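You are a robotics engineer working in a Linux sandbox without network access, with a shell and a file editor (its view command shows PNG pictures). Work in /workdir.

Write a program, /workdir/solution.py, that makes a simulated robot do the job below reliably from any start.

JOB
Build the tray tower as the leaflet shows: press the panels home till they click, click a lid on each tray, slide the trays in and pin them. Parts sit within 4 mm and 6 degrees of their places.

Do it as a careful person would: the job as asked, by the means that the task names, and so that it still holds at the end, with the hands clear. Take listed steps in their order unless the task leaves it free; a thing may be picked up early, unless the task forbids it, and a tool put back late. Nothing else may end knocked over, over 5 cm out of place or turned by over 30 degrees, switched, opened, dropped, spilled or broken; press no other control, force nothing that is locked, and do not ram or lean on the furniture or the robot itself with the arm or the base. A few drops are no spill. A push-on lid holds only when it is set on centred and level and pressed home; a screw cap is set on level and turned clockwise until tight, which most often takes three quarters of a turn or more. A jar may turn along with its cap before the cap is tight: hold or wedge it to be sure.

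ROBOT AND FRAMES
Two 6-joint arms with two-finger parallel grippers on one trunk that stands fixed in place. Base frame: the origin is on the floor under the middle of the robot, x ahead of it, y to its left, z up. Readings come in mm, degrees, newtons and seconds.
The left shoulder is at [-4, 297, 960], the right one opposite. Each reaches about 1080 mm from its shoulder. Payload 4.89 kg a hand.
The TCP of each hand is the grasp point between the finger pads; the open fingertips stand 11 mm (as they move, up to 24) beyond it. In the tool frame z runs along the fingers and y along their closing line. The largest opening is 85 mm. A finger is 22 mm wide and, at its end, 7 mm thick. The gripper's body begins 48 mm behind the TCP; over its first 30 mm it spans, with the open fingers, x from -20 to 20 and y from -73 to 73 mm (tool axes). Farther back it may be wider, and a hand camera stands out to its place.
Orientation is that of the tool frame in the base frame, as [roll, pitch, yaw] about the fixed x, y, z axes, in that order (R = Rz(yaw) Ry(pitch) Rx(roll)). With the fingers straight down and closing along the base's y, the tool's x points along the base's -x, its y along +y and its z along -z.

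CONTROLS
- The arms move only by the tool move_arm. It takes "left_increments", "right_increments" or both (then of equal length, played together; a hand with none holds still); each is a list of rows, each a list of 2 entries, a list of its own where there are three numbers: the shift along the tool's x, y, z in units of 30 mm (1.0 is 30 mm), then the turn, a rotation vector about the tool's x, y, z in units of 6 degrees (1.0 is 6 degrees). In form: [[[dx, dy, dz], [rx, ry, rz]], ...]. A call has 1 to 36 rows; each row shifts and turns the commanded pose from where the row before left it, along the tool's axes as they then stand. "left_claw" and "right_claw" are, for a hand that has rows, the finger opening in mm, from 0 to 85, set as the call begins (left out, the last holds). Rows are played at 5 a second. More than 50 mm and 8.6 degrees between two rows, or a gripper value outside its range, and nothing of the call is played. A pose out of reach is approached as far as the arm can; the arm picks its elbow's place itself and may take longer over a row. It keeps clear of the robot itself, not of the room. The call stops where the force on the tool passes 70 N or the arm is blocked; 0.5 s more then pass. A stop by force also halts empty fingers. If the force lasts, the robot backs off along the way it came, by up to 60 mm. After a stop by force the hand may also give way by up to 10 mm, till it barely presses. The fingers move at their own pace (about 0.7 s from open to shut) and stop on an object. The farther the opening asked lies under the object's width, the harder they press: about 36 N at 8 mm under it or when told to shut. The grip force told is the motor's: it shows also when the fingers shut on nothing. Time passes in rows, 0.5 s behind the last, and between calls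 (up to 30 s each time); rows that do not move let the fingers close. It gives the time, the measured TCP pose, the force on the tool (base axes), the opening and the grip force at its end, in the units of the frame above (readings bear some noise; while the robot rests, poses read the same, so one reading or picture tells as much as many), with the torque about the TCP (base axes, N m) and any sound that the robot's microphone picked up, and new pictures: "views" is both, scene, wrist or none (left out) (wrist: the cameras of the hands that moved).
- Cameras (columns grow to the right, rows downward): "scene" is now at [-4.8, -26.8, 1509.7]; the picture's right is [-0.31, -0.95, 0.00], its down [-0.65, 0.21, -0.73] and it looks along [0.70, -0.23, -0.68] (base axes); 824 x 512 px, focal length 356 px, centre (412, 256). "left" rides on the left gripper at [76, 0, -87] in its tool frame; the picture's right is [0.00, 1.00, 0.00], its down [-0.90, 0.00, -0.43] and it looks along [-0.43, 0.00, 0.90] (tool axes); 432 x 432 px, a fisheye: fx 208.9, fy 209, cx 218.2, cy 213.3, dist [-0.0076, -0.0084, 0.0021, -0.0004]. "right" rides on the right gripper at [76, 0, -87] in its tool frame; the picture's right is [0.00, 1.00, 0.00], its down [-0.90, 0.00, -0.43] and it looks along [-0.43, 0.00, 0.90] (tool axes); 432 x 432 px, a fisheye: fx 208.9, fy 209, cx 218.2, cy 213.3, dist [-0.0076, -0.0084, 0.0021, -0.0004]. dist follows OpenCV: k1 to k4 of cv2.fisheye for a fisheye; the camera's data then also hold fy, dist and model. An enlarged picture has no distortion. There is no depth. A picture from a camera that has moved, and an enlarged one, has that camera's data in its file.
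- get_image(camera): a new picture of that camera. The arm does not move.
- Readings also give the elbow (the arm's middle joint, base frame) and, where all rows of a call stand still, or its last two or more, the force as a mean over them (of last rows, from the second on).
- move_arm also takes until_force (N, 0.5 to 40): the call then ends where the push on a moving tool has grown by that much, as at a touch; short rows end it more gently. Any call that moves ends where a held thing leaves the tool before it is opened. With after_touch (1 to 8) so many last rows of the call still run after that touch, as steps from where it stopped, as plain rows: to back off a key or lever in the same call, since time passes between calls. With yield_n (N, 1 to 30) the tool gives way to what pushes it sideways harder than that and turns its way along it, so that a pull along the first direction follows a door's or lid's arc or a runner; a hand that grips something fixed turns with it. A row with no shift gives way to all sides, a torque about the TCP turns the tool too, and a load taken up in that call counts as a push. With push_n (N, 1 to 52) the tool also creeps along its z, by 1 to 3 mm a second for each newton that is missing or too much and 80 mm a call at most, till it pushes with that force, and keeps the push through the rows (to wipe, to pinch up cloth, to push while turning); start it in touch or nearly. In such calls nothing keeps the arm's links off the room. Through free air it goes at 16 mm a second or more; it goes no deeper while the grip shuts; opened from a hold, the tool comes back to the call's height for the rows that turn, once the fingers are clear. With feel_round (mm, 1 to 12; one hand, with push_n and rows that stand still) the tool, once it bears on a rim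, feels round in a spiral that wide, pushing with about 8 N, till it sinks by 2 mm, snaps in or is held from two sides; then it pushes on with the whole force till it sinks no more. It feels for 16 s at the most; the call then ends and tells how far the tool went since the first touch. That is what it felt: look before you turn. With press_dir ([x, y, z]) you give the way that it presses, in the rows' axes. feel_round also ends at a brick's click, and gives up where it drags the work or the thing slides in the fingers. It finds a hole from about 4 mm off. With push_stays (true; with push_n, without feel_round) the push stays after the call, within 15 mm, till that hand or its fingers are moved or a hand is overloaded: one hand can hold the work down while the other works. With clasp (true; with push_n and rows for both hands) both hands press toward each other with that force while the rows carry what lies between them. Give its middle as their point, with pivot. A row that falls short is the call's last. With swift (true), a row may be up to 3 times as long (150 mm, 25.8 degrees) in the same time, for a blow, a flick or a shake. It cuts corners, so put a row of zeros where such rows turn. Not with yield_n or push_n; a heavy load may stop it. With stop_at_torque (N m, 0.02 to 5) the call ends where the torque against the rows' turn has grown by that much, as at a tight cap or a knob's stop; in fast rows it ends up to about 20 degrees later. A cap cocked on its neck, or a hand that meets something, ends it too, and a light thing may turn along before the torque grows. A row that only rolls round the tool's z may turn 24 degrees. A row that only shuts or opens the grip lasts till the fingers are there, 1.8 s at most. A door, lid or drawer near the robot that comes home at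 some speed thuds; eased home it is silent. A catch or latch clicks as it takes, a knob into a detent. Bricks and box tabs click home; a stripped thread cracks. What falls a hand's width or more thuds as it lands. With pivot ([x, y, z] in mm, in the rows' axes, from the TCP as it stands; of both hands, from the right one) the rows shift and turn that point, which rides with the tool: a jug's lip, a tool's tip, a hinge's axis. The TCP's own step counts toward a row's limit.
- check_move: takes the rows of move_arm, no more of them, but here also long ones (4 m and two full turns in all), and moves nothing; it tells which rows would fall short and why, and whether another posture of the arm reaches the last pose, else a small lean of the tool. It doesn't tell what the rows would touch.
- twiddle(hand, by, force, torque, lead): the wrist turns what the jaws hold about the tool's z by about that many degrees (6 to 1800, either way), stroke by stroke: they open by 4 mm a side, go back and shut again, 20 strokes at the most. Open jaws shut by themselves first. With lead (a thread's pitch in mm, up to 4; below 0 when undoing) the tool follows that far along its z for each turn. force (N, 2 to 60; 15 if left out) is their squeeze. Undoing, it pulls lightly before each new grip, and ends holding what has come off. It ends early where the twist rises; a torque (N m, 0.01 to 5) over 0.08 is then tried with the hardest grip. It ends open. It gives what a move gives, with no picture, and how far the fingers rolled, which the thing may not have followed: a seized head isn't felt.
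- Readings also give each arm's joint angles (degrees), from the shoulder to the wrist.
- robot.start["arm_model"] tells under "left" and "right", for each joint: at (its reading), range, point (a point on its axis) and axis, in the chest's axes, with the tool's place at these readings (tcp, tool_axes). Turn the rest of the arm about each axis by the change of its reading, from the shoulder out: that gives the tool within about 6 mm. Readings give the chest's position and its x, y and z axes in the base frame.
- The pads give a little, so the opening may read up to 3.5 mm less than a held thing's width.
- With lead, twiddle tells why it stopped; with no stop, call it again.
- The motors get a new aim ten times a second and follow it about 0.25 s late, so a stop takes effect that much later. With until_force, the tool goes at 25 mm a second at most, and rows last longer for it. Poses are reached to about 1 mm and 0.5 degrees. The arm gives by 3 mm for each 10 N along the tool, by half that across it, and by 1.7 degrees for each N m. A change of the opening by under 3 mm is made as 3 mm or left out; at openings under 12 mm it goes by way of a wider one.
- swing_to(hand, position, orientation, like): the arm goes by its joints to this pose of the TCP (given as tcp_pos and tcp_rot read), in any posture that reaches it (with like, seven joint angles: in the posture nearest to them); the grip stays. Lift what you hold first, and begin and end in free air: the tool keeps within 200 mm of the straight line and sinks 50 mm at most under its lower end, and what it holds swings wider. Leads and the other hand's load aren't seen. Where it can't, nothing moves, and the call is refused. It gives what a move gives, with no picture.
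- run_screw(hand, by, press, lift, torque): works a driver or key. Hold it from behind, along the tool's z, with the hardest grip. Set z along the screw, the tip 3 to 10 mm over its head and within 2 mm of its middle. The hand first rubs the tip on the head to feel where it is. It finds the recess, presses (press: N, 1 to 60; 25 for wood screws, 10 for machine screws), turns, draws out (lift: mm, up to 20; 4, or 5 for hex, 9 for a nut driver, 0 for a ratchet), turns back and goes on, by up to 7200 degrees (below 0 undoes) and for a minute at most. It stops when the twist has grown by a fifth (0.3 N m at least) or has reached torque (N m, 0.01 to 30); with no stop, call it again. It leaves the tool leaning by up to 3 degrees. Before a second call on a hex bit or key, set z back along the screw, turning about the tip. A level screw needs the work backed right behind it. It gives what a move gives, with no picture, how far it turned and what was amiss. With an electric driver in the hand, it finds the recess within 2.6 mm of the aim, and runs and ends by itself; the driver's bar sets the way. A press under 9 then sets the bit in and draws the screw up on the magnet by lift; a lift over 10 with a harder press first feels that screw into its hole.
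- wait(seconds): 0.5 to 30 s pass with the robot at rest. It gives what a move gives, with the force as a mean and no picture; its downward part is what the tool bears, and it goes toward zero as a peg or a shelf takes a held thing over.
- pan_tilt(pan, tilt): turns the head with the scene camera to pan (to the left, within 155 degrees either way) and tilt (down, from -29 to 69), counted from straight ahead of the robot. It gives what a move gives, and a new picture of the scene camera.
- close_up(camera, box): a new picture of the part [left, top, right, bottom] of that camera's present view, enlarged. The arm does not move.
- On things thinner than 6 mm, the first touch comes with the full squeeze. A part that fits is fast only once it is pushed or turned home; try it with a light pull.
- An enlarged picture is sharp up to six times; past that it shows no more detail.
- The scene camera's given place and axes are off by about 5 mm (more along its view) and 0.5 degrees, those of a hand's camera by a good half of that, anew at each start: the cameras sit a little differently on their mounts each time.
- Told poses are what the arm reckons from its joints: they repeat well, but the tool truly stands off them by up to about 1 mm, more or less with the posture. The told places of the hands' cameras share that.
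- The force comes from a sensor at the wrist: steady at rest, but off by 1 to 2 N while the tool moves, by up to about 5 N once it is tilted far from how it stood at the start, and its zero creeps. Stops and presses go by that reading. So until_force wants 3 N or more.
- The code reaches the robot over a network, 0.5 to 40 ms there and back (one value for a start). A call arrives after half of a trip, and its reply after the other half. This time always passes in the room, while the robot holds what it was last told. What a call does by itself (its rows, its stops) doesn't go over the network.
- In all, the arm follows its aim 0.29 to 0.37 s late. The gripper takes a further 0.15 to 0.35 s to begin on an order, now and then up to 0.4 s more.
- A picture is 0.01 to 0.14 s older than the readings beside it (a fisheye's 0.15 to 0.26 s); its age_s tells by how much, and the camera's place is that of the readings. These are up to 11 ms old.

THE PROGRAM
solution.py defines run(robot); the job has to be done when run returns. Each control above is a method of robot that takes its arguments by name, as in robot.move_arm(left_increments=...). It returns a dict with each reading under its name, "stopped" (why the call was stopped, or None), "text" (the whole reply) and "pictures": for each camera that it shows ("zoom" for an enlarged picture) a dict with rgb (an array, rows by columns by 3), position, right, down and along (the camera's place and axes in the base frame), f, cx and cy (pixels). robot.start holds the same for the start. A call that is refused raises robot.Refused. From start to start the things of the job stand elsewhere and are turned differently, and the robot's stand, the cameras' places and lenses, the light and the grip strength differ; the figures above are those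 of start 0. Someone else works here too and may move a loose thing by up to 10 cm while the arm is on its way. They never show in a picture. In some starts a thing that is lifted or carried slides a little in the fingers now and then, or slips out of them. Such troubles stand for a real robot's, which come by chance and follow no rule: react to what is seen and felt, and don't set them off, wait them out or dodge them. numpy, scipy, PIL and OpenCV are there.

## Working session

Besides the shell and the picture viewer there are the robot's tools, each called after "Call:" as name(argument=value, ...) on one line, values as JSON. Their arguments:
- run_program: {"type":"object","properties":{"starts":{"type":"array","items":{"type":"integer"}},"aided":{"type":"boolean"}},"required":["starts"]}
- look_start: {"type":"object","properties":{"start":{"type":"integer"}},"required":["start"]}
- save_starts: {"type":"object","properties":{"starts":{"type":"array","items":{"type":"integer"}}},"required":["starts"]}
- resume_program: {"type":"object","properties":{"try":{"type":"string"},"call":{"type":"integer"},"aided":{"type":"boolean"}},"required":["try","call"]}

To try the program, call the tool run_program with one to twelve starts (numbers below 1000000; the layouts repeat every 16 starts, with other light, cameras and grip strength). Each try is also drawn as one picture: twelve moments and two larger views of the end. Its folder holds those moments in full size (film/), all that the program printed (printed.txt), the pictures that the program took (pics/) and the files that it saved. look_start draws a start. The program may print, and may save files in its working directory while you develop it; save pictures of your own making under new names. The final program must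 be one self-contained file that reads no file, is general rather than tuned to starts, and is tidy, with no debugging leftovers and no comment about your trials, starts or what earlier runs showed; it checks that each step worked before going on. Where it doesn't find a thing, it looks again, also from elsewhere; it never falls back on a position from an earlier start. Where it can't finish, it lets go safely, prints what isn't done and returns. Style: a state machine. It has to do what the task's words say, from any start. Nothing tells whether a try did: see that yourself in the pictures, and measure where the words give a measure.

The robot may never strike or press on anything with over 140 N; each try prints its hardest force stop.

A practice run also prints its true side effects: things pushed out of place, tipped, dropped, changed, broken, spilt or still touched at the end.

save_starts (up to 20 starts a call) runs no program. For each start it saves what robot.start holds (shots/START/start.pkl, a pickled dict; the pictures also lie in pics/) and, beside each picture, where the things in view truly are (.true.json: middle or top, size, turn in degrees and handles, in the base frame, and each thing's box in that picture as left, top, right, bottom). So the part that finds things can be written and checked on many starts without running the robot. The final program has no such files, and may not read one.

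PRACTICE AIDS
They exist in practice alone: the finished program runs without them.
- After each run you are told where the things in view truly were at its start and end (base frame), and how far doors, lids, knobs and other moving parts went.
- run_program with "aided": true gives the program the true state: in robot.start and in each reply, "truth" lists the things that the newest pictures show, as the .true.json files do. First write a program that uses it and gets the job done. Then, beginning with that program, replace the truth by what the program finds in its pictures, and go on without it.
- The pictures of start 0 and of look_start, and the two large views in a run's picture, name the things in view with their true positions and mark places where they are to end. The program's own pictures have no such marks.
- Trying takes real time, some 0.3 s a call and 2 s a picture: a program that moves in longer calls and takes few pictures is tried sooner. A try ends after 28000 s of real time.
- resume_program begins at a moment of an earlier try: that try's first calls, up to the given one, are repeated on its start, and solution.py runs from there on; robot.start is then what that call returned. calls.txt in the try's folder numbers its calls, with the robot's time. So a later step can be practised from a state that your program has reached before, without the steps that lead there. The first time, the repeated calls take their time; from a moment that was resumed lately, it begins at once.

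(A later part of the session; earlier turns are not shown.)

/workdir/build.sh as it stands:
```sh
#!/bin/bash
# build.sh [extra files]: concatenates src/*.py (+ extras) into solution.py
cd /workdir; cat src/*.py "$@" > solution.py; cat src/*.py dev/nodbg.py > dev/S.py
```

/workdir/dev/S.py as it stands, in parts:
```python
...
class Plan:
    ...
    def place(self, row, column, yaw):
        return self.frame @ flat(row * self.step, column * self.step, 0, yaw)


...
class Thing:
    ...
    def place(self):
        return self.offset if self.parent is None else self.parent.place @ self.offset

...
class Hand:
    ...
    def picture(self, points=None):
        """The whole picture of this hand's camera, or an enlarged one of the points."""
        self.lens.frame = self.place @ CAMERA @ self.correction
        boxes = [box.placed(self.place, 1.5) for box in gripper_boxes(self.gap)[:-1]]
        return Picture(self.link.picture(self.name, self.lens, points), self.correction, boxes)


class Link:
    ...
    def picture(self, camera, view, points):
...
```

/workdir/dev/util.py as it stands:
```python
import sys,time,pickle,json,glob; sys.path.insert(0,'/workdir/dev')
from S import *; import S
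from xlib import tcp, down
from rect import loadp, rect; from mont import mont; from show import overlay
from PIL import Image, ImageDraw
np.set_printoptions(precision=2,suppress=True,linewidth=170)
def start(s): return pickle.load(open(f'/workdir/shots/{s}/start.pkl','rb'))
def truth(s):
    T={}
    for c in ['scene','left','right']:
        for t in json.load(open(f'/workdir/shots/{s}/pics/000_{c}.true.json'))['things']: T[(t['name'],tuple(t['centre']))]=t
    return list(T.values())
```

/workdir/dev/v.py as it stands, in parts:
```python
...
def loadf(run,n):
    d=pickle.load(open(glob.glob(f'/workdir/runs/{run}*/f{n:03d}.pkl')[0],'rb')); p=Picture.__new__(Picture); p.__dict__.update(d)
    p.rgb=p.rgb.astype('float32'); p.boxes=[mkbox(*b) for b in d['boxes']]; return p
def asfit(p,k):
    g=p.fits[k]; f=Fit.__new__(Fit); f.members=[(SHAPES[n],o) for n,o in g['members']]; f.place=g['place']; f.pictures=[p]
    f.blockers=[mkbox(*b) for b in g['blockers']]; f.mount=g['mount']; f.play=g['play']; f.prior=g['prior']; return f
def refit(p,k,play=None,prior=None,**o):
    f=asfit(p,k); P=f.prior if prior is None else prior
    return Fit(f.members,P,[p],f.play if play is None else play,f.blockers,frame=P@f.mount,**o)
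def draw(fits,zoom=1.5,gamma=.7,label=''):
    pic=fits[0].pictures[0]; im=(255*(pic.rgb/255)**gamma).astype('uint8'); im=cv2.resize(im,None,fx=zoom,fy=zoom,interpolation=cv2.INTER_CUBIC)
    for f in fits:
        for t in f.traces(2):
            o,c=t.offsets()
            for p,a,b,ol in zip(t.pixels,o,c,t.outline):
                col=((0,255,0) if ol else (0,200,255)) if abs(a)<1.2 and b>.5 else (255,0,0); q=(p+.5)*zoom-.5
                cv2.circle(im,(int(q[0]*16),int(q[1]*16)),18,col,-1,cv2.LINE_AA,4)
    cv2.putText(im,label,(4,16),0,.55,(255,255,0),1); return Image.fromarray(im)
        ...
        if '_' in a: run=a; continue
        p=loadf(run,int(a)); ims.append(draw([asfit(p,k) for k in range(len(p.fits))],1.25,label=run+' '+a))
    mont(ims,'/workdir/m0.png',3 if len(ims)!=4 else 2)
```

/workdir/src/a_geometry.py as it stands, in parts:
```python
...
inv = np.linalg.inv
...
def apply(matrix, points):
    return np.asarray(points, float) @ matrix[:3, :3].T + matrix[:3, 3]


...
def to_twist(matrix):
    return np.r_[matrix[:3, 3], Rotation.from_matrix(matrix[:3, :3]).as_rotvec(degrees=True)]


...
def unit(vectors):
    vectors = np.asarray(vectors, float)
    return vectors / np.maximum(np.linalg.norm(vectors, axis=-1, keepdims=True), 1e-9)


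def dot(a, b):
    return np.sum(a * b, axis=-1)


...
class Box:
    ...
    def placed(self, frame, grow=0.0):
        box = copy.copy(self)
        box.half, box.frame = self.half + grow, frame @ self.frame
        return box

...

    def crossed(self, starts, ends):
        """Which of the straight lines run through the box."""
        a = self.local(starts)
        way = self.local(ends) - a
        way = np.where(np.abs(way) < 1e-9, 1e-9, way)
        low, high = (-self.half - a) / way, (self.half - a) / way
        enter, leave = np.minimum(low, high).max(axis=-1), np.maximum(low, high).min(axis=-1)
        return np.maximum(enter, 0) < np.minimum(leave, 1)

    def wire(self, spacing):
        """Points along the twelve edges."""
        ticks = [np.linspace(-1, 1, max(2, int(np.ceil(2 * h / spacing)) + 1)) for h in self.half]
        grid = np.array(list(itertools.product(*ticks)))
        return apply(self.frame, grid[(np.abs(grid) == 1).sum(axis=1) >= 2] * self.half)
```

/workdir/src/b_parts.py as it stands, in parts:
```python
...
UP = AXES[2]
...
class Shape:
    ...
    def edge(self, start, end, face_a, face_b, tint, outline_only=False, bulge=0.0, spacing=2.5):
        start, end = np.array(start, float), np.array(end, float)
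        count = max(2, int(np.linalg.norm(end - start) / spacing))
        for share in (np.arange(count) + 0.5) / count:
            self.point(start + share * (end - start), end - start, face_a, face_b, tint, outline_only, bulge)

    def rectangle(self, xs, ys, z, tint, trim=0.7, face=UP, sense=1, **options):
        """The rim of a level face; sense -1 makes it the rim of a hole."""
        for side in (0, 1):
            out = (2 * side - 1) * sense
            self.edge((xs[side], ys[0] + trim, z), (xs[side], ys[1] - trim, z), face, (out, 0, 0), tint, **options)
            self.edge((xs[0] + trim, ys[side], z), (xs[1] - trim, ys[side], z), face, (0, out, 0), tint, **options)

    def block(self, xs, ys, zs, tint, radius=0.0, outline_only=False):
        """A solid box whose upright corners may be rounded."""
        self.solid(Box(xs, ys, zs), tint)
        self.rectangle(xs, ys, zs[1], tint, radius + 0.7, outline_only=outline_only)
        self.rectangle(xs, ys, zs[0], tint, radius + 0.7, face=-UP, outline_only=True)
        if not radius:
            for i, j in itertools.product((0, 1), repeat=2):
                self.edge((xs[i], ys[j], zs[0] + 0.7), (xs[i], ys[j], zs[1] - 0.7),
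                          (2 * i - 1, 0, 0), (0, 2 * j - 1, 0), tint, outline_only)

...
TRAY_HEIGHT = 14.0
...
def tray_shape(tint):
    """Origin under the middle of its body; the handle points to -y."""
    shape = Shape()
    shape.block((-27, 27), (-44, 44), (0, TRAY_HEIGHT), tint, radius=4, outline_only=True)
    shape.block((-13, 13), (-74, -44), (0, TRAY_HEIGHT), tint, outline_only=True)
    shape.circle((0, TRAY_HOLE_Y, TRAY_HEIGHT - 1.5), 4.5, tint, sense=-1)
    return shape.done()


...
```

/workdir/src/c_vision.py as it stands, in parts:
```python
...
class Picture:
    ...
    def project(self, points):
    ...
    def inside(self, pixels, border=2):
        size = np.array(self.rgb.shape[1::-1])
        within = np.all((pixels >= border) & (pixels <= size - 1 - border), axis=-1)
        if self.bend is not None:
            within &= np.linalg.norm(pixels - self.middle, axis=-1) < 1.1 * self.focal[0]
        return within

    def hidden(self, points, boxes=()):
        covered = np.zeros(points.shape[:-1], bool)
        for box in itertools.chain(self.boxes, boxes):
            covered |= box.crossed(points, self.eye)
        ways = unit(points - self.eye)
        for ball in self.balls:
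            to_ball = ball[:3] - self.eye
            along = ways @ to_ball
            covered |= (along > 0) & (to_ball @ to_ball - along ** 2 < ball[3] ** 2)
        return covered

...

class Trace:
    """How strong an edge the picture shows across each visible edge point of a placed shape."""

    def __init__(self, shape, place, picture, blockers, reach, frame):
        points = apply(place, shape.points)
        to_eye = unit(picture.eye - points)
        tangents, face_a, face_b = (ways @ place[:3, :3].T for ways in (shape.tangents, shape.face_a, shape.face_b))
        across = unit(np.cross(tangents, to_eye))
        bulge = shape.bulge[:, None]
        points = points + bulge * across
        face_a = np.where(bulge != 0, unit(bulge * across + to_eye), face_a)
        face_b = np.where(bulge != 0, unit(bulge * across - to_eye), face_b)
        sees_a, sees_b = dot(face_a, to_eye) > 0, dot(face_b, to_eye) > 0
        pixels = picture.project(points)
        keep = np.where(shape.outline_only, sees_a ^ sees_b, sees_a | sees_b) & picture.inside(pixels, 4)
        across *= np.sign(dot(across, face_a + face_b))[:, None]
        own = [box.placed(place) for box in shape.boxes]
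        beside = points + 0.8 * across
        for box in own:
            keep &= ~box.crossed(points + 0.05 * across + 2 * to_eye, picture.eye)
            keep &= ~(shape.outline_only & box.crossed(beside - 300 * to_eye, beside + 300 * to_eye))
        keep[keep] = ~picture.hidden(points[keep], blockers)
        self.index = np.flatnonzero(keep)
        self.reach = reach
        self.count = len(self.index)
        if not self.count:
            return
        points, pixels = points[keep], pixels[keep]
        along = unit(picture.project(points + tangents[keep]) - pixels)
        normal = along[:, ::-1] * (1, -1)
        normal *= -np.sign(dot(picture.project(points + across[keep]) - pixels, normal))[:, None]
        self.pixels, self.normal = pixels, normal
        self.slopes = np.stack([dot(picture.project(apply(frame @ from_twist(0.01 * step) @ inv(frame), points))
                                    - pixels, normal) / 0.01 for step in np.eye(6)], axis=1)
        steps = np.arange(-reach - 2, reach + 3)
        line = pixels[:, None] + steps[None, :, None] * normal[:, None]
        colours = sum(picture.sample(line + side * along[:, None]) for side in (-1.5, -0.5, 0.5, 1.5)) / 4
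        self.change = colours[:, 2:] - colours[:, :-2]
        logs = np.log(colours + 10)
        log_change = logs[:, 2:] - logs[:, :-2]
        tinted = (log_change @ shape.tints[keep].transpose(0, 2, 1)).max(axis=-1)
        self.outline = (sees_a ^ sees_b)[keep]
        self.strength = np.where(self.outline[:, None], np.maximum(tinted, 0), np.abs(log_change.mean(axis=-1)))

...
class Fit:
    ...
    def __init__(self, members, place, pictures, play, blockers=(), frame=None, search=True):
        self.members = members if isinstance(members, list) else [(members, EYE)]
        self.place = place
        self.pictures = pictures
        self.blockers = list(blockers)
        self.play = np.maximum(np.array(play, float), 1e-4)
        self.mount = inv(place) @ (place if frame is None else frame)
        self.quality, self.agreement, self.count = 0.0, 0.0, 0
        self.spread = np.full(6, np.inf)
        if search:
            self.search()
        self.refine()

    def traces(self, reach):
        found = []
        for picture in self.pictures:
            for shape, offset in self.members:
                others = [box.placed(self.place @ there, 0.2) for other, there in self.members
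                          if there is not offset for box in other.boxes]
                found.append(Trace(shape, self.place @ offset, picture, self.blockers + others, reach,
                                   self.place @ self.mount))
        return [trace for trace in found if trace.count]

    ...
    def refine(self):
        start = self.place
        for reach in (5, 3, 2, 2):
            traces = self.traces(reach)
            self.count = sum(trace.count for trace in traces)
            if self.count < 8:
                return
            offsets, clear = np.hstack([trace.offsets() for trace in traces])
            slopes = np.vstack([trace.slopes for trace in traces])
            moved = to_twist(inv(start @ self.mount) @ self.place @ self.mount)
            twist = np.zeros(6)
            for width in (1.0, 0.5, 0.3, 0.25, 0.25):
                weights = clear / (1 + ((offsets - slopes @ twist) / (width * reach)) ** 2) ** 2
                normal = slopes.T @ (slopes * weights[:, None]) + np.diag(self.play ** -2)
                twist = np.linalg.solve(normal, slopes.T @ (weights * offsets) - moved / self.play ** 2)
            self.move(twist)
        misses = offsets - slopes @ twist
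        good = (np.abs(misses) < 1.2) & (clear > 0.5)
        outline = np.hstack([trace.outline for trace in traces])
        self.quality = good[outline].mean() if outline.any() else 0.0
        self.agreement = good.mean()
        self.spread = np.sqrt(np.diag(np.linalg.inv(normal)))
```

```bash
cd /workdir; cut -c1-200 runs/013*/printed.txt | sed -n 150,260p; cd dev; python3 v.py 013 33 34 36 42 43 14
```

```text
   move lid 3 green right (0, 12, 28, 0.0) 18.66 22.00 
   -- PICK 280.30 
   locate lid 3 [-0.24  0.88  0.24 -0.05  0.    0.1 ] 1.00 76 [0.04 0.07 0.11] #28.0
   grip 11.90 [0.1 0.  0.5] 
   lift 11.90 [-0.4 -0.4 -0.4] 
   -- CARRY 306.10 
   load lid 3 [ 0.8   0.37  0.22 -0.08 -0.3   0.04] 0.95 60 [0.13 0.21 0.19 0.37 0.29 0.16] #29.0
   locate green [-1.67  0.17  0.48 -0.02 -0.01  0.23] 0.93 64 [0.28 0.07 0.27] #29.1
   load lid 3 [ 0.05 -0.18 -0.22  0.06  0.12 -0.  ] 1.00 60 [0.11 0.21 0.17 0.37 0.21 0.16] #30.0
   locate green [ 0.72 -0.01 -0.04  0.    0.   -0.1 ] 0.98 51 [0.42 0.07 0.4 ] #30.1
   -- PRESS 318.50 
   press [ 0.44 -0.03  2.98] [-0.1 -0.2  0.2] 11.90 0 
   press [0.14 0.27 1.68] [-0.9 -0.3  3.7] 11.90 0 
   press [-0.16  0.77  1.58] [-2.7 -0.9 11.7] 11.90 0 
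   press [-0.2   0.83  1.48] [-2.5 -3.  18.1] 11.90 0 
   press [-0.3   0.88  1.38] [-4.2 -3.4 22.8] 11.90 0 
     * move_arm None ['heard: snap']
   press [-0.    0.43  0.28] [-6.4 -4.  28.4] 11.90 1 
   -- RELEASE 331.30 
   -- CHECK 335.90 
   locate green [-0.15  0.51  0.25  0.02 -0.   -0.07] 0.98 108 [0.06 0.07 0.08] #31.0
   -- PLAN 335.90 
   move green base right (25, 26, 40, 3.5) 7.60 10.69 
   -- PICK 335.90 
   locate green [-0.12 -0.59  0.29 -0.02  0.01 -0.02] 0.77 121 [0.04 0.19 0.04] #32.0
   grip 25.90 [-0.2  1.1  0.8] 
   lift 25.90 [-0.3  0.6 -0.6] 
   -- CARRY 352.40 
   load green [-0.09  0.31 -0.2  -0.05 -0.09  0.05] 0.93 29 [0.51 0.18 1.09 0.35 0.28 0.35] #33.0
   locate base [ 0.85 -2.05  1.72 -0.04 -0.07  0.4 ] 0.84 89 [0.19 0.62 0.29] #33.1
   load green [-0.1  -0.39  0.55  0.   -0.13  0.03] 0.97 29 [0.5  0.18 1.06 0.35 0.28 0.36] #34.0
   locate base [ 0.57 -1.51 -0.94 -0.01  0.    0.3 ] 0.69 55 [0.21 2.   0.42] #34.1
   -- SLIDE 356.50 
   slide [  0.32 -68.29   1.82] [-0.41 -0.86 -0.2 ] None 
   locate base [ 0.31 -0.24 -0.05  0.   -0.   -0.59] 0.67 61 [0.16 0.61 0.3 ] #35.0
   slide [-0.2   2.07  1.17] [-0.11 -0.99  0.  ] None 
   -- RELEASE 364.20 
   -- CHECK 368.40 
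   locate base [-0.7   1.95 -1.37  0.03  0.01 -0.1 ] 0.63 269 [0.1  0.23 0.14] #36.0
   tray [-0.14 -0.96  0.44  0.01  0.05  0.7 ] 0.78 50 [0.72 0.77 0.54 0.1  0.44 0.57] #36.1
   -- PLAN 368.40 
   move lid 2 yellow right (20, 12, 28, 2.0) 30.06 24.66 
   -- PICK 368.40 
   locate lid 2 [ 0.4  -0.02  0.29 -0.05 -0.    0.01] 1.00 96 [0.03 0.08 0.07] #37.0
   grip 11.90 [-1.  -0.3  0.7] 
   lift 11.90 [-0.9  0.  -0.8] 
   -- CARRY 387.40 
   load lid 2 [-0.08 -0.25 -0.    0.01 -0.11 -0.06] 0.98 64 [0.09 0.21 0.17 0.32 0.19 0.16] #38.0
   locate yellow [ 1.67  1.07  1.13  0.   -0.   -2.32] 0.96 76 [0.15 0.1  0.15] #38.1
   load lid 2 [-0.17  0.31  0.02 -0.05  0.03  0.04] 1.00 64 [0.07 0.19 0.15 0.3  0.16 0.14] #39.0
   locate yellow [ 0.12  0.23 -0.   -0.   -0.   -0.33] 0.85 57 [0.44 0.11 0.38] #39.1
   -- PRESS 399.70 
   press [ 0.06 -0.37  2.65] [0.  0.  0.7] 11.90 0 
   press [ 0.33 -0.82  1.65] [-0.8 -0.2  6.5] 11.90 0 
   press [ 0.5  -0.9   1.46] [-3.5 -0.3 14.6] 11.90 0 
     * move_arm None ['heard: snap']
   press [ 0.26 -0.98  0.66] [-4.6 -1.  21. ] 11.90 1 
   -- RELEASE 410.10 
   -- CHECK 414.50 
   locate yellow [ 0.45 -1.1   0.2   0.04 -0.    0.12] 0.98 138 [0.05 0.09 0.05] #40.0
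   -- PLAN 414.50 
   move yellow base right (15, 26, 40, 2.5) 24.57 18.73 
   -- PICK 414.50 
   locate yellow [ 0.03  0.31 -0.08  0.02 -0.   -0.08] 0.95 121 [0.04 0.15 0.05] #41.0
   grip 25.90 [ 0.3 -0.1  0.9] 
   lift 25.90 [-0.4 -0.3 -1.1] 
   -- CARRY 425.90 
   load yellow [-0.62 -0.    1.8  -0.03 -1.02  0.02] 1.00 26 [1.97 0.7  4.62 0.34 1.36 0.35] #42.0
   locate base [-0.02  3.27 -0.53 -0.04 -0.01  3.21] 1.00 9 [6.   1.45 0.47] #42.1
carry: the base is not where it was
   -- RECOVER 432.40 
   -- SEARCH 432.40 
   locate rack [ 0.59  0.33  0.67  0.02 -0.03 -0.17] 0.51 360 [0.49 0.49 0.19] #43.0
   locate block [-0.28 -1.25  0.19 -0.01 -0.    0.12] 0.74 134 [0.79 1.36 1.18] #43.1
   find block None 
   locate lid 1 [-0.72 -1.64 -0.17  0.   -0.01  0.03] 1.00 96 [1.11 0.74 0.82] #43.2
   locate lid 4 [-1.54 -0.46  0.26 -0.    0.    0.09] 1.00 96 [1.08 1.41 0.85] #43.3
   find lid 4 (array([ 886.12, -512.71]), np.float64(-179.59082695056887)) 
   locate table [-9.62 -4.12  0.71  0.03 -0.04 -0.7 ] 0.99 166 [1.6  1.31 0.14] #43.4
   find base None 
   find base (array([ 829.71, -118.84]), np.float64(-68.73187603609095)) 
   -- PLAN 434.80 
   -- CARRY 434.80 
   load yellow [ 1.33  0.02  1.81 -0.01 -4.85  0.02] 0.82 11 [2.99 0.57 4.39 0.39 6.38 0.38] #44.0
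   locate base [-0.   2.6  0.   0.   0.   0. ] 0.00 1 [inf inf inf] #44.1
carry: the base is not where it was
   -- RECOVER 441.60 
   -- SEARCH 441.60 
   locate rack [-0.18 -0.38 -0.47 -0.02  0.01  0.07] 0.50 360 [0.41 0.32 0.16] #45.0
   locate block [ 0.49 -1.04  0.61 -0.01 -0.01  0.4 ] 0.56 108 [1.06 1.22 1.31] #45.1
   find block None 
   locate lid 1 [-0.38  0.5  -0.06 -0.   -0.   -0.15] 1.00 96 [1.12 0.51 0.78] #45.2
   locate lid 4 [-0.18  1.96 -0.73 -0.01 -0.01 -0.02] 1.00 96 [0.85 1.57 0.78] #45.3
   find lid 4 (array([825.  , -83.09]), np.float64(102.58576824494143)) 
   locate table [ 0.02 -3.68  0.47  0.01 -0.01 -0.83] 0.99 111 [26.    1.96  0.21] #45.4
   find base None 
   find base None 
   locate rack [ 0.15 -3.63 -0.65 -0.01 -0.02 -0.13] 0.40 260 [0.91 0.91 0.28] #46.0
   find rack (array([794.15,  84.31]), np.float64(-76.10491118548636)) 
   locate block [ 2.08 -0.85  0.4   0.01 -0.04 -0.03] 0.75 176 [0.48 1.63 1.32] #46.1
   find block (array([575.24, 132.71]), np.float64(161.44330257730735)) 
   locate red [-0.92 -6.52  0.24 -0.   -0.    0.37] 0.77 94 [1.21 0.73 0.67] #46.2
   find red (array([ 618.39, -508.62]), np.float64(-90.72301156059828)) 
   locate blue [ 0.32 -2.45 -0.89  0.    0.   -0.08] 0.88 137 [0.44 0.31 0.3 ] #46.3
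   locate lid 1 [ 3.58  4.33 -0.06  0.01  0.    0.23] 1.00 96 [1.2  1.2  0.98] #46.4
   locate table [-14.6   -1.6   -0.15  -0.01   0.09  -0.74] 0.87 212 [0.72 1.11 0.08] #46.5
   find base None 
   locate red [ 1.25  4.3  -0.62  0.    0.   -0.72] 0.71 135 [0.79 0.4  0.45] #47.0
   locate blue [-0.65  2.02  1.07 -0.   -0.    0.26] 0.97 138 [0.21 0.29 0.28] #47.1
   locate lid 1 [-2.73 -1.27  0.7  -0.    0.01  0.26] 0.90 61 [0.79 1.61 0.97] #47.2
   find lid 1 (array([ 872.3 , -404.66]), np.float64(-71.94872571514797)) 
```

View /workdir/m0.png

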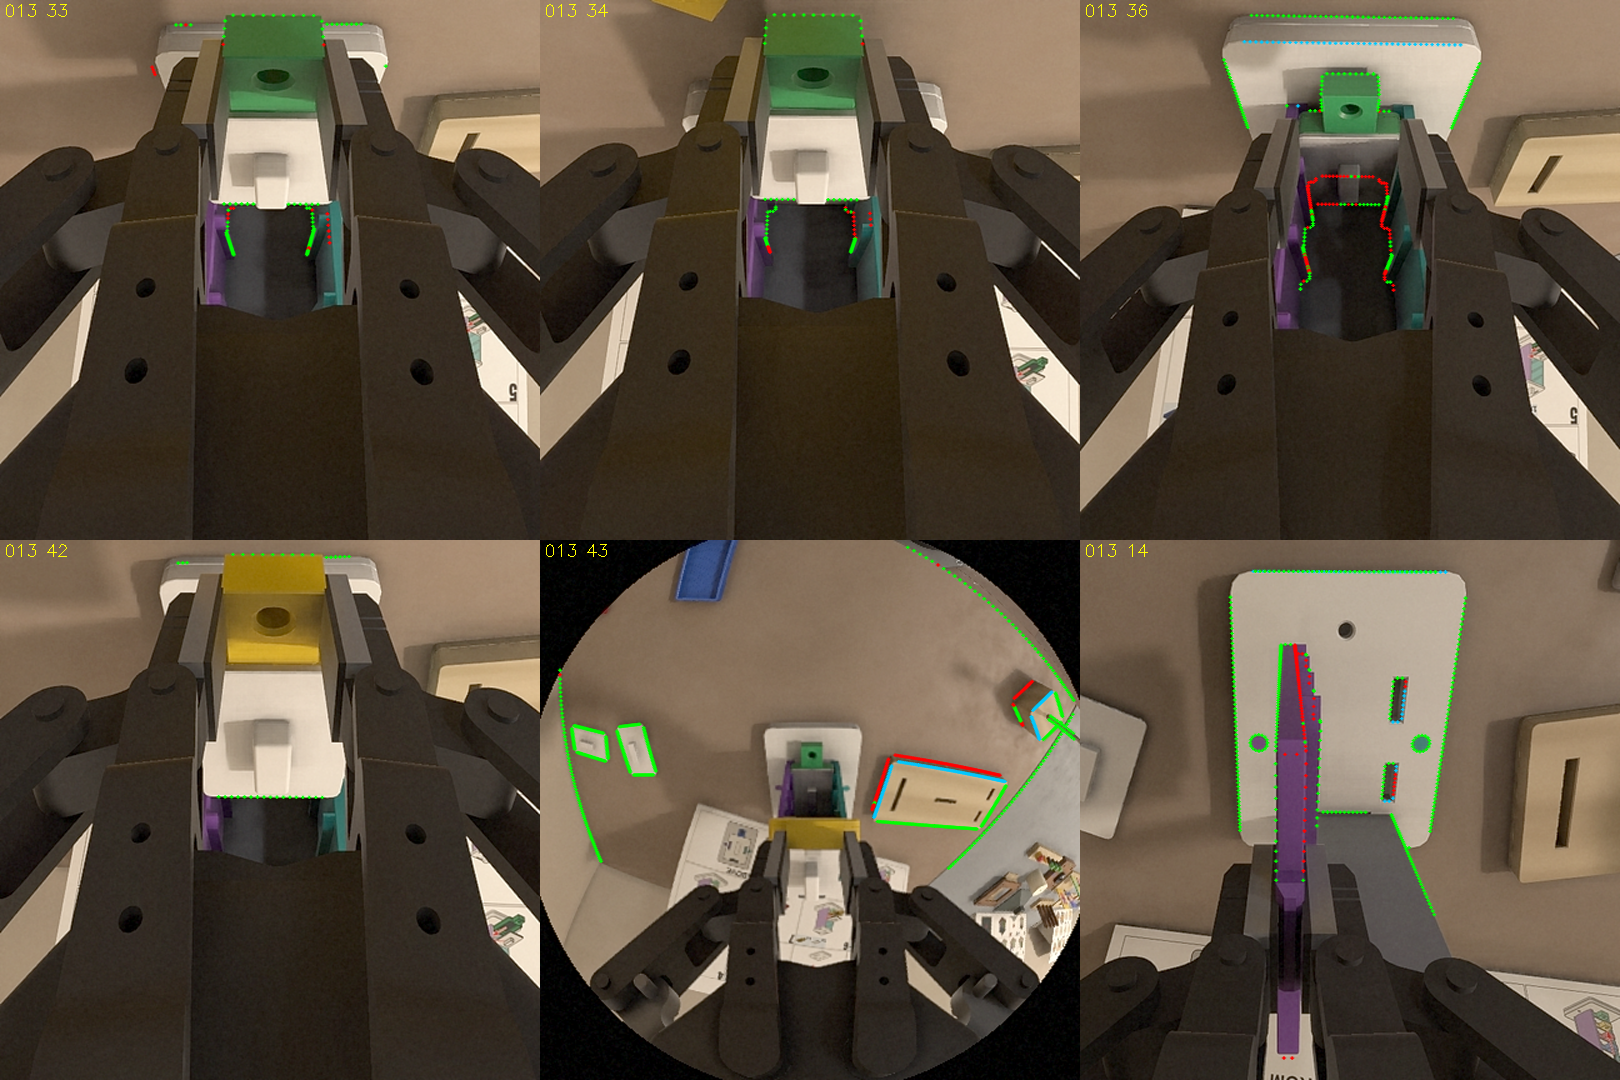

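```bash
cd /workdir; cat dev/util.py; python3 - <<'E'
import re
p='src/c_vision.py'; s=open(p).read()
old=s[s.index('class Trace:'):s.index('        self.index = np.flatnonzero(keep)')]
new='''class Trace:
    """How strong an edge the picture shows across each visible edge point of a placed shape.

    joined are the boxes of the shapes that move with it; blockers are all others.
    """

    def __init__(self, shape, place, picture, joined, blockers, reach, frame):
        points = apply(place, shape.points)
        to_eye = unit(picture.eye - points)
        tangents, face_a, face_b = (ways @ place[:3, :3].T for ways in (shape.tangents, shape.face_a, shape.face_b))
        across = unit(np.cross(tangents, to_eye))
        bulge = shape.bulge[:, None]
        points = points + bulge * across
        face_a = np.where(bulge != 0, unit(bulge * across + to_eye), face_a)
        face_b = np.where(bulge != 0, unit(bulge * across - to_eye), face_b)
        sees_a, sees_b = dot(face_a, to_eye) > 0, dot(face_b, to_eye) > 0
        pixels = picture.project(points)
        across *= np.sign(dot(across, face_a + face_b))[:, None]
        own = Boxes(box.placed(place) for box in shape.boxes)
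        beside = points + 0.8 * across
        outline = (sees_a ^ sees_b) & ~own.crossed(beside - 300 * to_eye, beside + 300 * to_eye)
        keep = np.where(shape.outline_only, outline, sees_a | sees_b) & picture.inside(pixels, 4)
        keep &= ~own.crossed(points + 0.05 * across + 3 * to_eye, picture.eye)
        keep[keep] = ~picture.hidden((points + 0.5 * to_eye)[keep], joined + blockers)
        self.outline = outline[keep]
        self.silhouette = self.outline & ~Boxes(joined).crossed(beside[keep], (beside - 300 * to_eye)[keep])
'''
s=s.replace(old,new).replace('''        self.index = np.flatnonzero(keep)
        self.reach = reach
        self.count = len(self.index)
''','''        self.reach, self.count = reach, int(keep.sum())
''').replace('''        self.outline = (sees_a ^ sees_b)[keep]
''','')
s=s.replace('''        covered = np.zeros(points.shape[:-1], bool)
        for box in itertools.chain(self.boxes, boxes):
            covered |= box.crossed(points, self.eye)
''','''        covered = Boxes(itertools.chain(self.boxes, boxes)).crossed(points, self.eye)
''')
s=s.replace('''                others = [box.placed(self.place @ there, 0.2) for other, there in self.members
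                          if there is not offset for box in other.boxes]
                found.append(Trace(shape, self.place @ offset, picture, self.blockers + others, reach,
                                   self.place @ self.mount))
''','''                joined = [box.placed(self.place @ there) for other, there in self.members
                          if there is not offset for box in other.boxes]
                found.append(Trace(shape, self.place @ offset, picture, joined, self.blockers, reach,
                                   self.place @ self.mount))
''')
s=s.replace('''        self.quality, self.agreement, self.count = 0.0, 0.0, 0
''','''        self.quality, self.agreement, self.count, self.silhouette = 0.0, 0.0, 0, 0
''').replace('''        outline = np.hstack([trace.outline for trace in traces])
        self.quality = good[outline].mean() if outline.any() else 0.0
''','''        silhouette = np.hstack([trace.silhouette for trace in traces])
        self.silhouette = int(silhouette.sum())
        self.quality = good[silhouette].sum() / max(self.silhouette, 1)
''')
open(p,'w').write(s)

p='src/a_geometry.py'; s=open(p).read()
old=s[s.index('    def crossed(self'):s.index('    def wire(self')]
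s=s.replace(old,'')
s+='''

class Boxes:
    """Several boxes, stacked so that they can be tested all at once."""

    def __init__(self, boxes):
        boxes = list(boxes)
        frames = np.array([box.frame for box in boxes]).reshape(-1, 4, 4)
        self.axes, self.centres = frames[:, :3, :3], frames[:, :3, 3]
        self.halves = np.array([box.half for box in boxes]).reshape(-1, 3)
        self.extents = (np.abs(self.axes) @ self.halves[..., None])[..., 0]

    def near(self, points, reach=0.0):
        """The numbers of the boxes that may come within reach of the space that the points span."""
        points = points.reshape(-1, 3)
        return np.flatnonzero(np.all((self.centres - self.extents - reach < points.max(axis=0, initial=-np.inf))
                                     & (self.centres + self.extents + reach > points.min(axis=0, initial=np.inf)), axis=1))

    def crossed(self, starts, ends):
        """Which of the straight lines run through any of the boxes."""
        hit = np.zeros(starts.shape[:-1], bool)
        for i in self.near(np.vstack([starts.reshape(-1, 3), ends.reshape(-1, 3)])):
            start, way = (starts - self.centres[i]) @ self.axes[i], (ends - starts) @ self.axes[i]
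            way = np.where(np.abs(way) < 1e-9, 1e-9, way)
            middle, half = -start / way, self.halves[i] / np.abs(way)
            hit |= np.maximum((middle - half).max(axis=-1), 0) < np.minimum((middle + half).min(axis=-1), 1)
        return hit
'''
open(p,'w').write(s)

p='src/b_parts.py'; s=open(p).read()
s=s.replace('''        self.rectangle(xs, ys, zs[0], tint, radius + 0.7, face=-UP, outline_only=True)
''','''        if tint != "wood":   # shaded wood looks like the table
            self.rectangle(xs, ys, zs[0], tint, radius + 0.7, face=-UP, outline_only=True)
''')
s=s.replace('''    shape.block((-13, 13), (-74, -44), (0, TRAY_HEIGHT), tint, outline_only=True)
''','''    shape.block((-13, 13), (-74, -44), (0, TRAY_HEIGHT), tint, outline_only=True)
    shape.edge((-12, -74, TRAY_HEIGHT), (12, -74, TRAY_HEIGHT), UP, (0, -1, 0), tint)
''')
open(p,'w').write(s)
E
./build.sh dev/dbg.py; cd dev; cat > t1.py <<'E'
from v import *
run=sys.argv[1]
for n in map(int,sys.argv[2:]):
    p=loadf(run,n)
    for k in range(len(p.fits)):
        g=asfit(p,k); t=time.time(); f=refit(p,k)
        print(n,k,p.fits[k]['name'],'chg',to_twist(inv(g.place@g.mount)@f.place@g.mount).round(1),'q %.2f a %.2f'%(f.quality,f.agreement),f.count,f.silhouette,f.spread.round(2),'%.2fs'%(time.time()-t))
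E
python3 t1.py 013 9 10 13 14 15 18 19 22 24 29 30 32 33 34 35 36 42 43
```

```text
import sys,time,pickle,json,glob; sys.path.insert(0,'/workdir/dev')
from S import *; import S
from xlib import tcp, down
from rect import loadp, rect; from mont import mont; from show import overlay
from PIL import Image, ImageDraw
np.set_printoptions(precision=2,suppress=True,linewidth=170)
def start(s): return pickle.load(open(f'/workdir/shots/{s}/start.pkl','rb'))
def truth(s):
    T={}
    for c in ['scene','left','right']:
        for t in json.load(open(f'/workdir/shots/{s}/pics/000_{c}.true.json'))['things']: T[(t['name'],tuple(t['centre']))]=t
    return list(T.values())
9 0 ('locate', 'rack') chg [-0.  0.  0.  0.  0. -0.] q 0.95 a 0.90 636 289 [0.06 0.06 0.23 0.04 0.03 0.04] 0.08s
10 0 ('load', 'back') chg [-0.2  0.   0.5 -0.   0.1 -0. ] q 0.98 a 0.98 124 122 [0.7  0.18 1.55 0.1  0.33 0.33] 0.01s
10 1 ('locate', 'base') chg [ 0. -0.  0.  0.  0. -0.] q 1.00 a 0.99 360 179 [0.07 0.08 0.2  0.09 0.09 0.07] 0.02s
13 0 ('locate', 'rack') chg [ 0. -0.  0. -0.  0.  0.] q 1.00 a 0.90 644 261 [0.1  0.07 0.12 0.06 0.05 0.05] 0.08s
14 0 ('load', 'purple') chg [-1.1  0.   1.4  0.1  0.4  0. ] q 0.83 a 0.84 167 111 [0.76 0.09 0.45 0.06 0.4  0.14] 0.02s
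14 1 ('locate', 'base') chg [ 0.   0.   0.1  0.  -0.  -0. ] q 1.00 a 0.97 320 173 [0.07 0.07 0.25 0.09 0.08 0.07] 0.04s
15 0 ('load', 'purple') chg [-2.4  0.1  0.8 -0.   1.1 -0.2] q 0.81 a 0.83 166 109 [0.83 0.13 0.44 0.07 0.44 0.21] 0.02s
15 1 ('locate', 'base') chg [ 0.   0.   0.1  0.  -0.   0. ] q 1.00 a 0.97 275 167 [0.07 0.08 0.23 0.09 0.09 0.07] 0.03s
18 0 ('load', 'teal') chg [ 0.4  0.1 -0.7 -0.   0.5 -0.2] q 0.86 a 0.91 169 110 [0.28 0.13 0.49 0.07 0.27 0.19] 0.02s
18 1 ('locate', 'base') chg [ 0.  -0.1  0.1 -0.  -0.  -0. ] q 0.90 a 0.90 434 156 [0.08 0.12 0.24 0.06 0.05 0.08] 0.06s
19 0 ('load', 'teal') chg [-0.1  0.   0.2 -0.  -0.1  0. ] q 0.82 a 0.88 169 110 [0.28 0.15 0.48 0.08 0.21 0.21] 0.02s
19 1 ('locate', 'base') chg [ 0.  -0.   0.1  0.  -0.  -0. ] q 1.00 a 0.88 417 156 [0.07 0.07 0.2  0.06 0.06 0.08] 0.05s
22 0 ('load', 'top') chg [-0.  0.  0.  0.  0. -0.] q 0.85 a 0.90 161 82 [0.1  0.22 0.13 0.32 0.19 0.13] 0.02s
22 1 ('locate', 'base') chg [ 0.  0.  0. -0. -0. -0.] q 0.98 a 0.89 352 96 [0.1  0.09 0.44 0.06 0.05 0.13] 0.07s
24 0 ('locate', 'base') chg [ 0.  0. -0. -0. -0.  0.] q 1.00 a 0.92 521 152 [0.09 0.07 0.11 0.03 0.04 0.07] 0.10s
29 0 ('load', 'lid 3') chg [ 0. -0.  0. -0.  0. -0.] q 0.95 a 0.95 60 60 [0.13 0.21 0.19 0.37 0.29 0.16] 0.01s
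29 1 ('locate', 'green') chg [ 0.1 -0.   0.2  0.   0.  -0.1] q 1.00 a 0.97 73 48 [0.28 0.06 0.59 0.1  0.1  0.27] 0.01s
30 0 ('load', 'lid 3') chg [ 0.  0.  0.  0. -0.  0.] q 1.00 a 1.00 60 60 [0.11 0.21 0.17 0.37 0.21 0.16] 0.01s
30 1 ('locate', 'green') chg [-0.  -0.   0.1 -0.  -0.   0. ] q 1.00 a 0.98 60 44 [0.35 0.05 0.59 0.1  0.1  0.33] 0.01s
32 0 ('locate', 'green') chg [-0.   0.3  0.   0.  -0.   0. ] q 0.75 a 0.68 158 116 [0.04 0.18 0.13 0.09 0.09 0.05] 0.03s
33 0 ('load', 'green') chg [-0.1 -0.   0.4 -0.  -0.1  0. ] q 1.00 a 0.93 45 29 [0.4  0.15 0.73 0.35 0.17 0.34] 0.02s
33 1 ('locate', 'base') chg [-0.  0.  0. -0.  0.  0.] q 0.76 a 0.79 89 17 [0.19 0.62 0.33 0.1  0.1  0.29] 0.07s
34 0 ('load', 'green') chg [ 0.  0. -0. -0.  0.  0.] q 0.97 a 0.89 45 29 [0.45 0.16 0.79 0.35 0.18 0.34] 0.02s
34 1 ('locate', 'base') chg [-0.  -0.8 -0.  -0.   0.  -0.1] q 0.00 a 0.66 68 0 [0.21 1.47 0.32 0.1  0.1  0.4 ] 0.08s
35 0 ('locate', 'base') chg [ 0.  0.  0. -0.  0. -0.] q 1.00 a 0.62 61 6 [0.16 0.61 0.29 0.1  0.1  0.3 ] 0.07s
36 0 ('locate', 'base') chg [-0.  0.  0.  0. -0. -0.] q 1.00 a 0.55 344 86 [0.1  0.23 0.18 0.09 0.09 0.14] 0.08s
36 1 ('tray', array([-0.14, -0.96,  0.44,  0.01,  0.05,  0.7 ])) chg [ 1.   0.1 -0.3  0.  -0.  -0.8] q 0.80 a 0.87 75 50 [0.72 0.83 0.6  0.1  0.47 0.59] 0.02s
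42 0 ('load', 'yellow') chg [ 0.5  0.2 -1.3 -0.   0.4 -0. ] q 1.00 a 1.00 53 28 [0.55 0.19 1.06 0.34 0.29 0.35] 0.02s
42 1 ('locate', 'base') chg [-0.  0. -0. -0. -0. -0.] q 1.00 a 1.00 9 9 [6.   1.45 1.46 0.1  0.1  0.47] 0.09s
43 0 ('locate', 'rack') chg [-0.  0. -0.  0.  0.  0.] q 1.00 a 1.00 240 120 [0.5  0.49 0.67 0.1  0.09 0.19] 0.02s
43 1 ('locate', 'block') chg [-0.2  0.2  0.2  0.   0.   0.1] q 1.00 a 1.00 96 49 [0.85 1.41 1.28 0.1  0.1  1.22] 0.01s
43 2 ('locate', 'lid 1') chg [-0. -0. -0. -0. -0. -0.] q 1.00 a 1.00 96 96 [1.11 0.74 1.23 0.1  0.1  0.82] 0.01s
43 3 ('locate', 'lid 4') chg [-0.  0. -0. -0.  0.  0.] q 1.00 a 1.00 96 96 [1.08 1.41 1.29 0.1  0.1  0.85] 0.01s
43 4 ('locate', 'table') chg [ 0. -0.  0.  0.  0. -0.] q 0.99 a 0.99 166 166 [1.6  1.31 0.86 0.09 0.08 0.14] 0.02s
```

```bash
cd /workdir/dev; cat >> v.py <<'E'
E
sed -i 's/ims.append(draw(\[asfit(p,k) for k in range(len(p.fits))\]/ims.append(draw([(refit if RE else asfit)(p,k) for k in range(len(p.fits))]/; s/^if __name__==.__main__.:/import os; RE=os.environ.get("RE")\nif __name__=="__main__":/' v.py; sed -i 's/for p,a,b,ol in zip(t.pixels,o,c,t.outline)/for p,a,b,ol in zip(t.pixels,o,c,t.silhouette)/' v.py; RE=1 python3 v.py 013 32 42 15
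```

```text
(no output)
```

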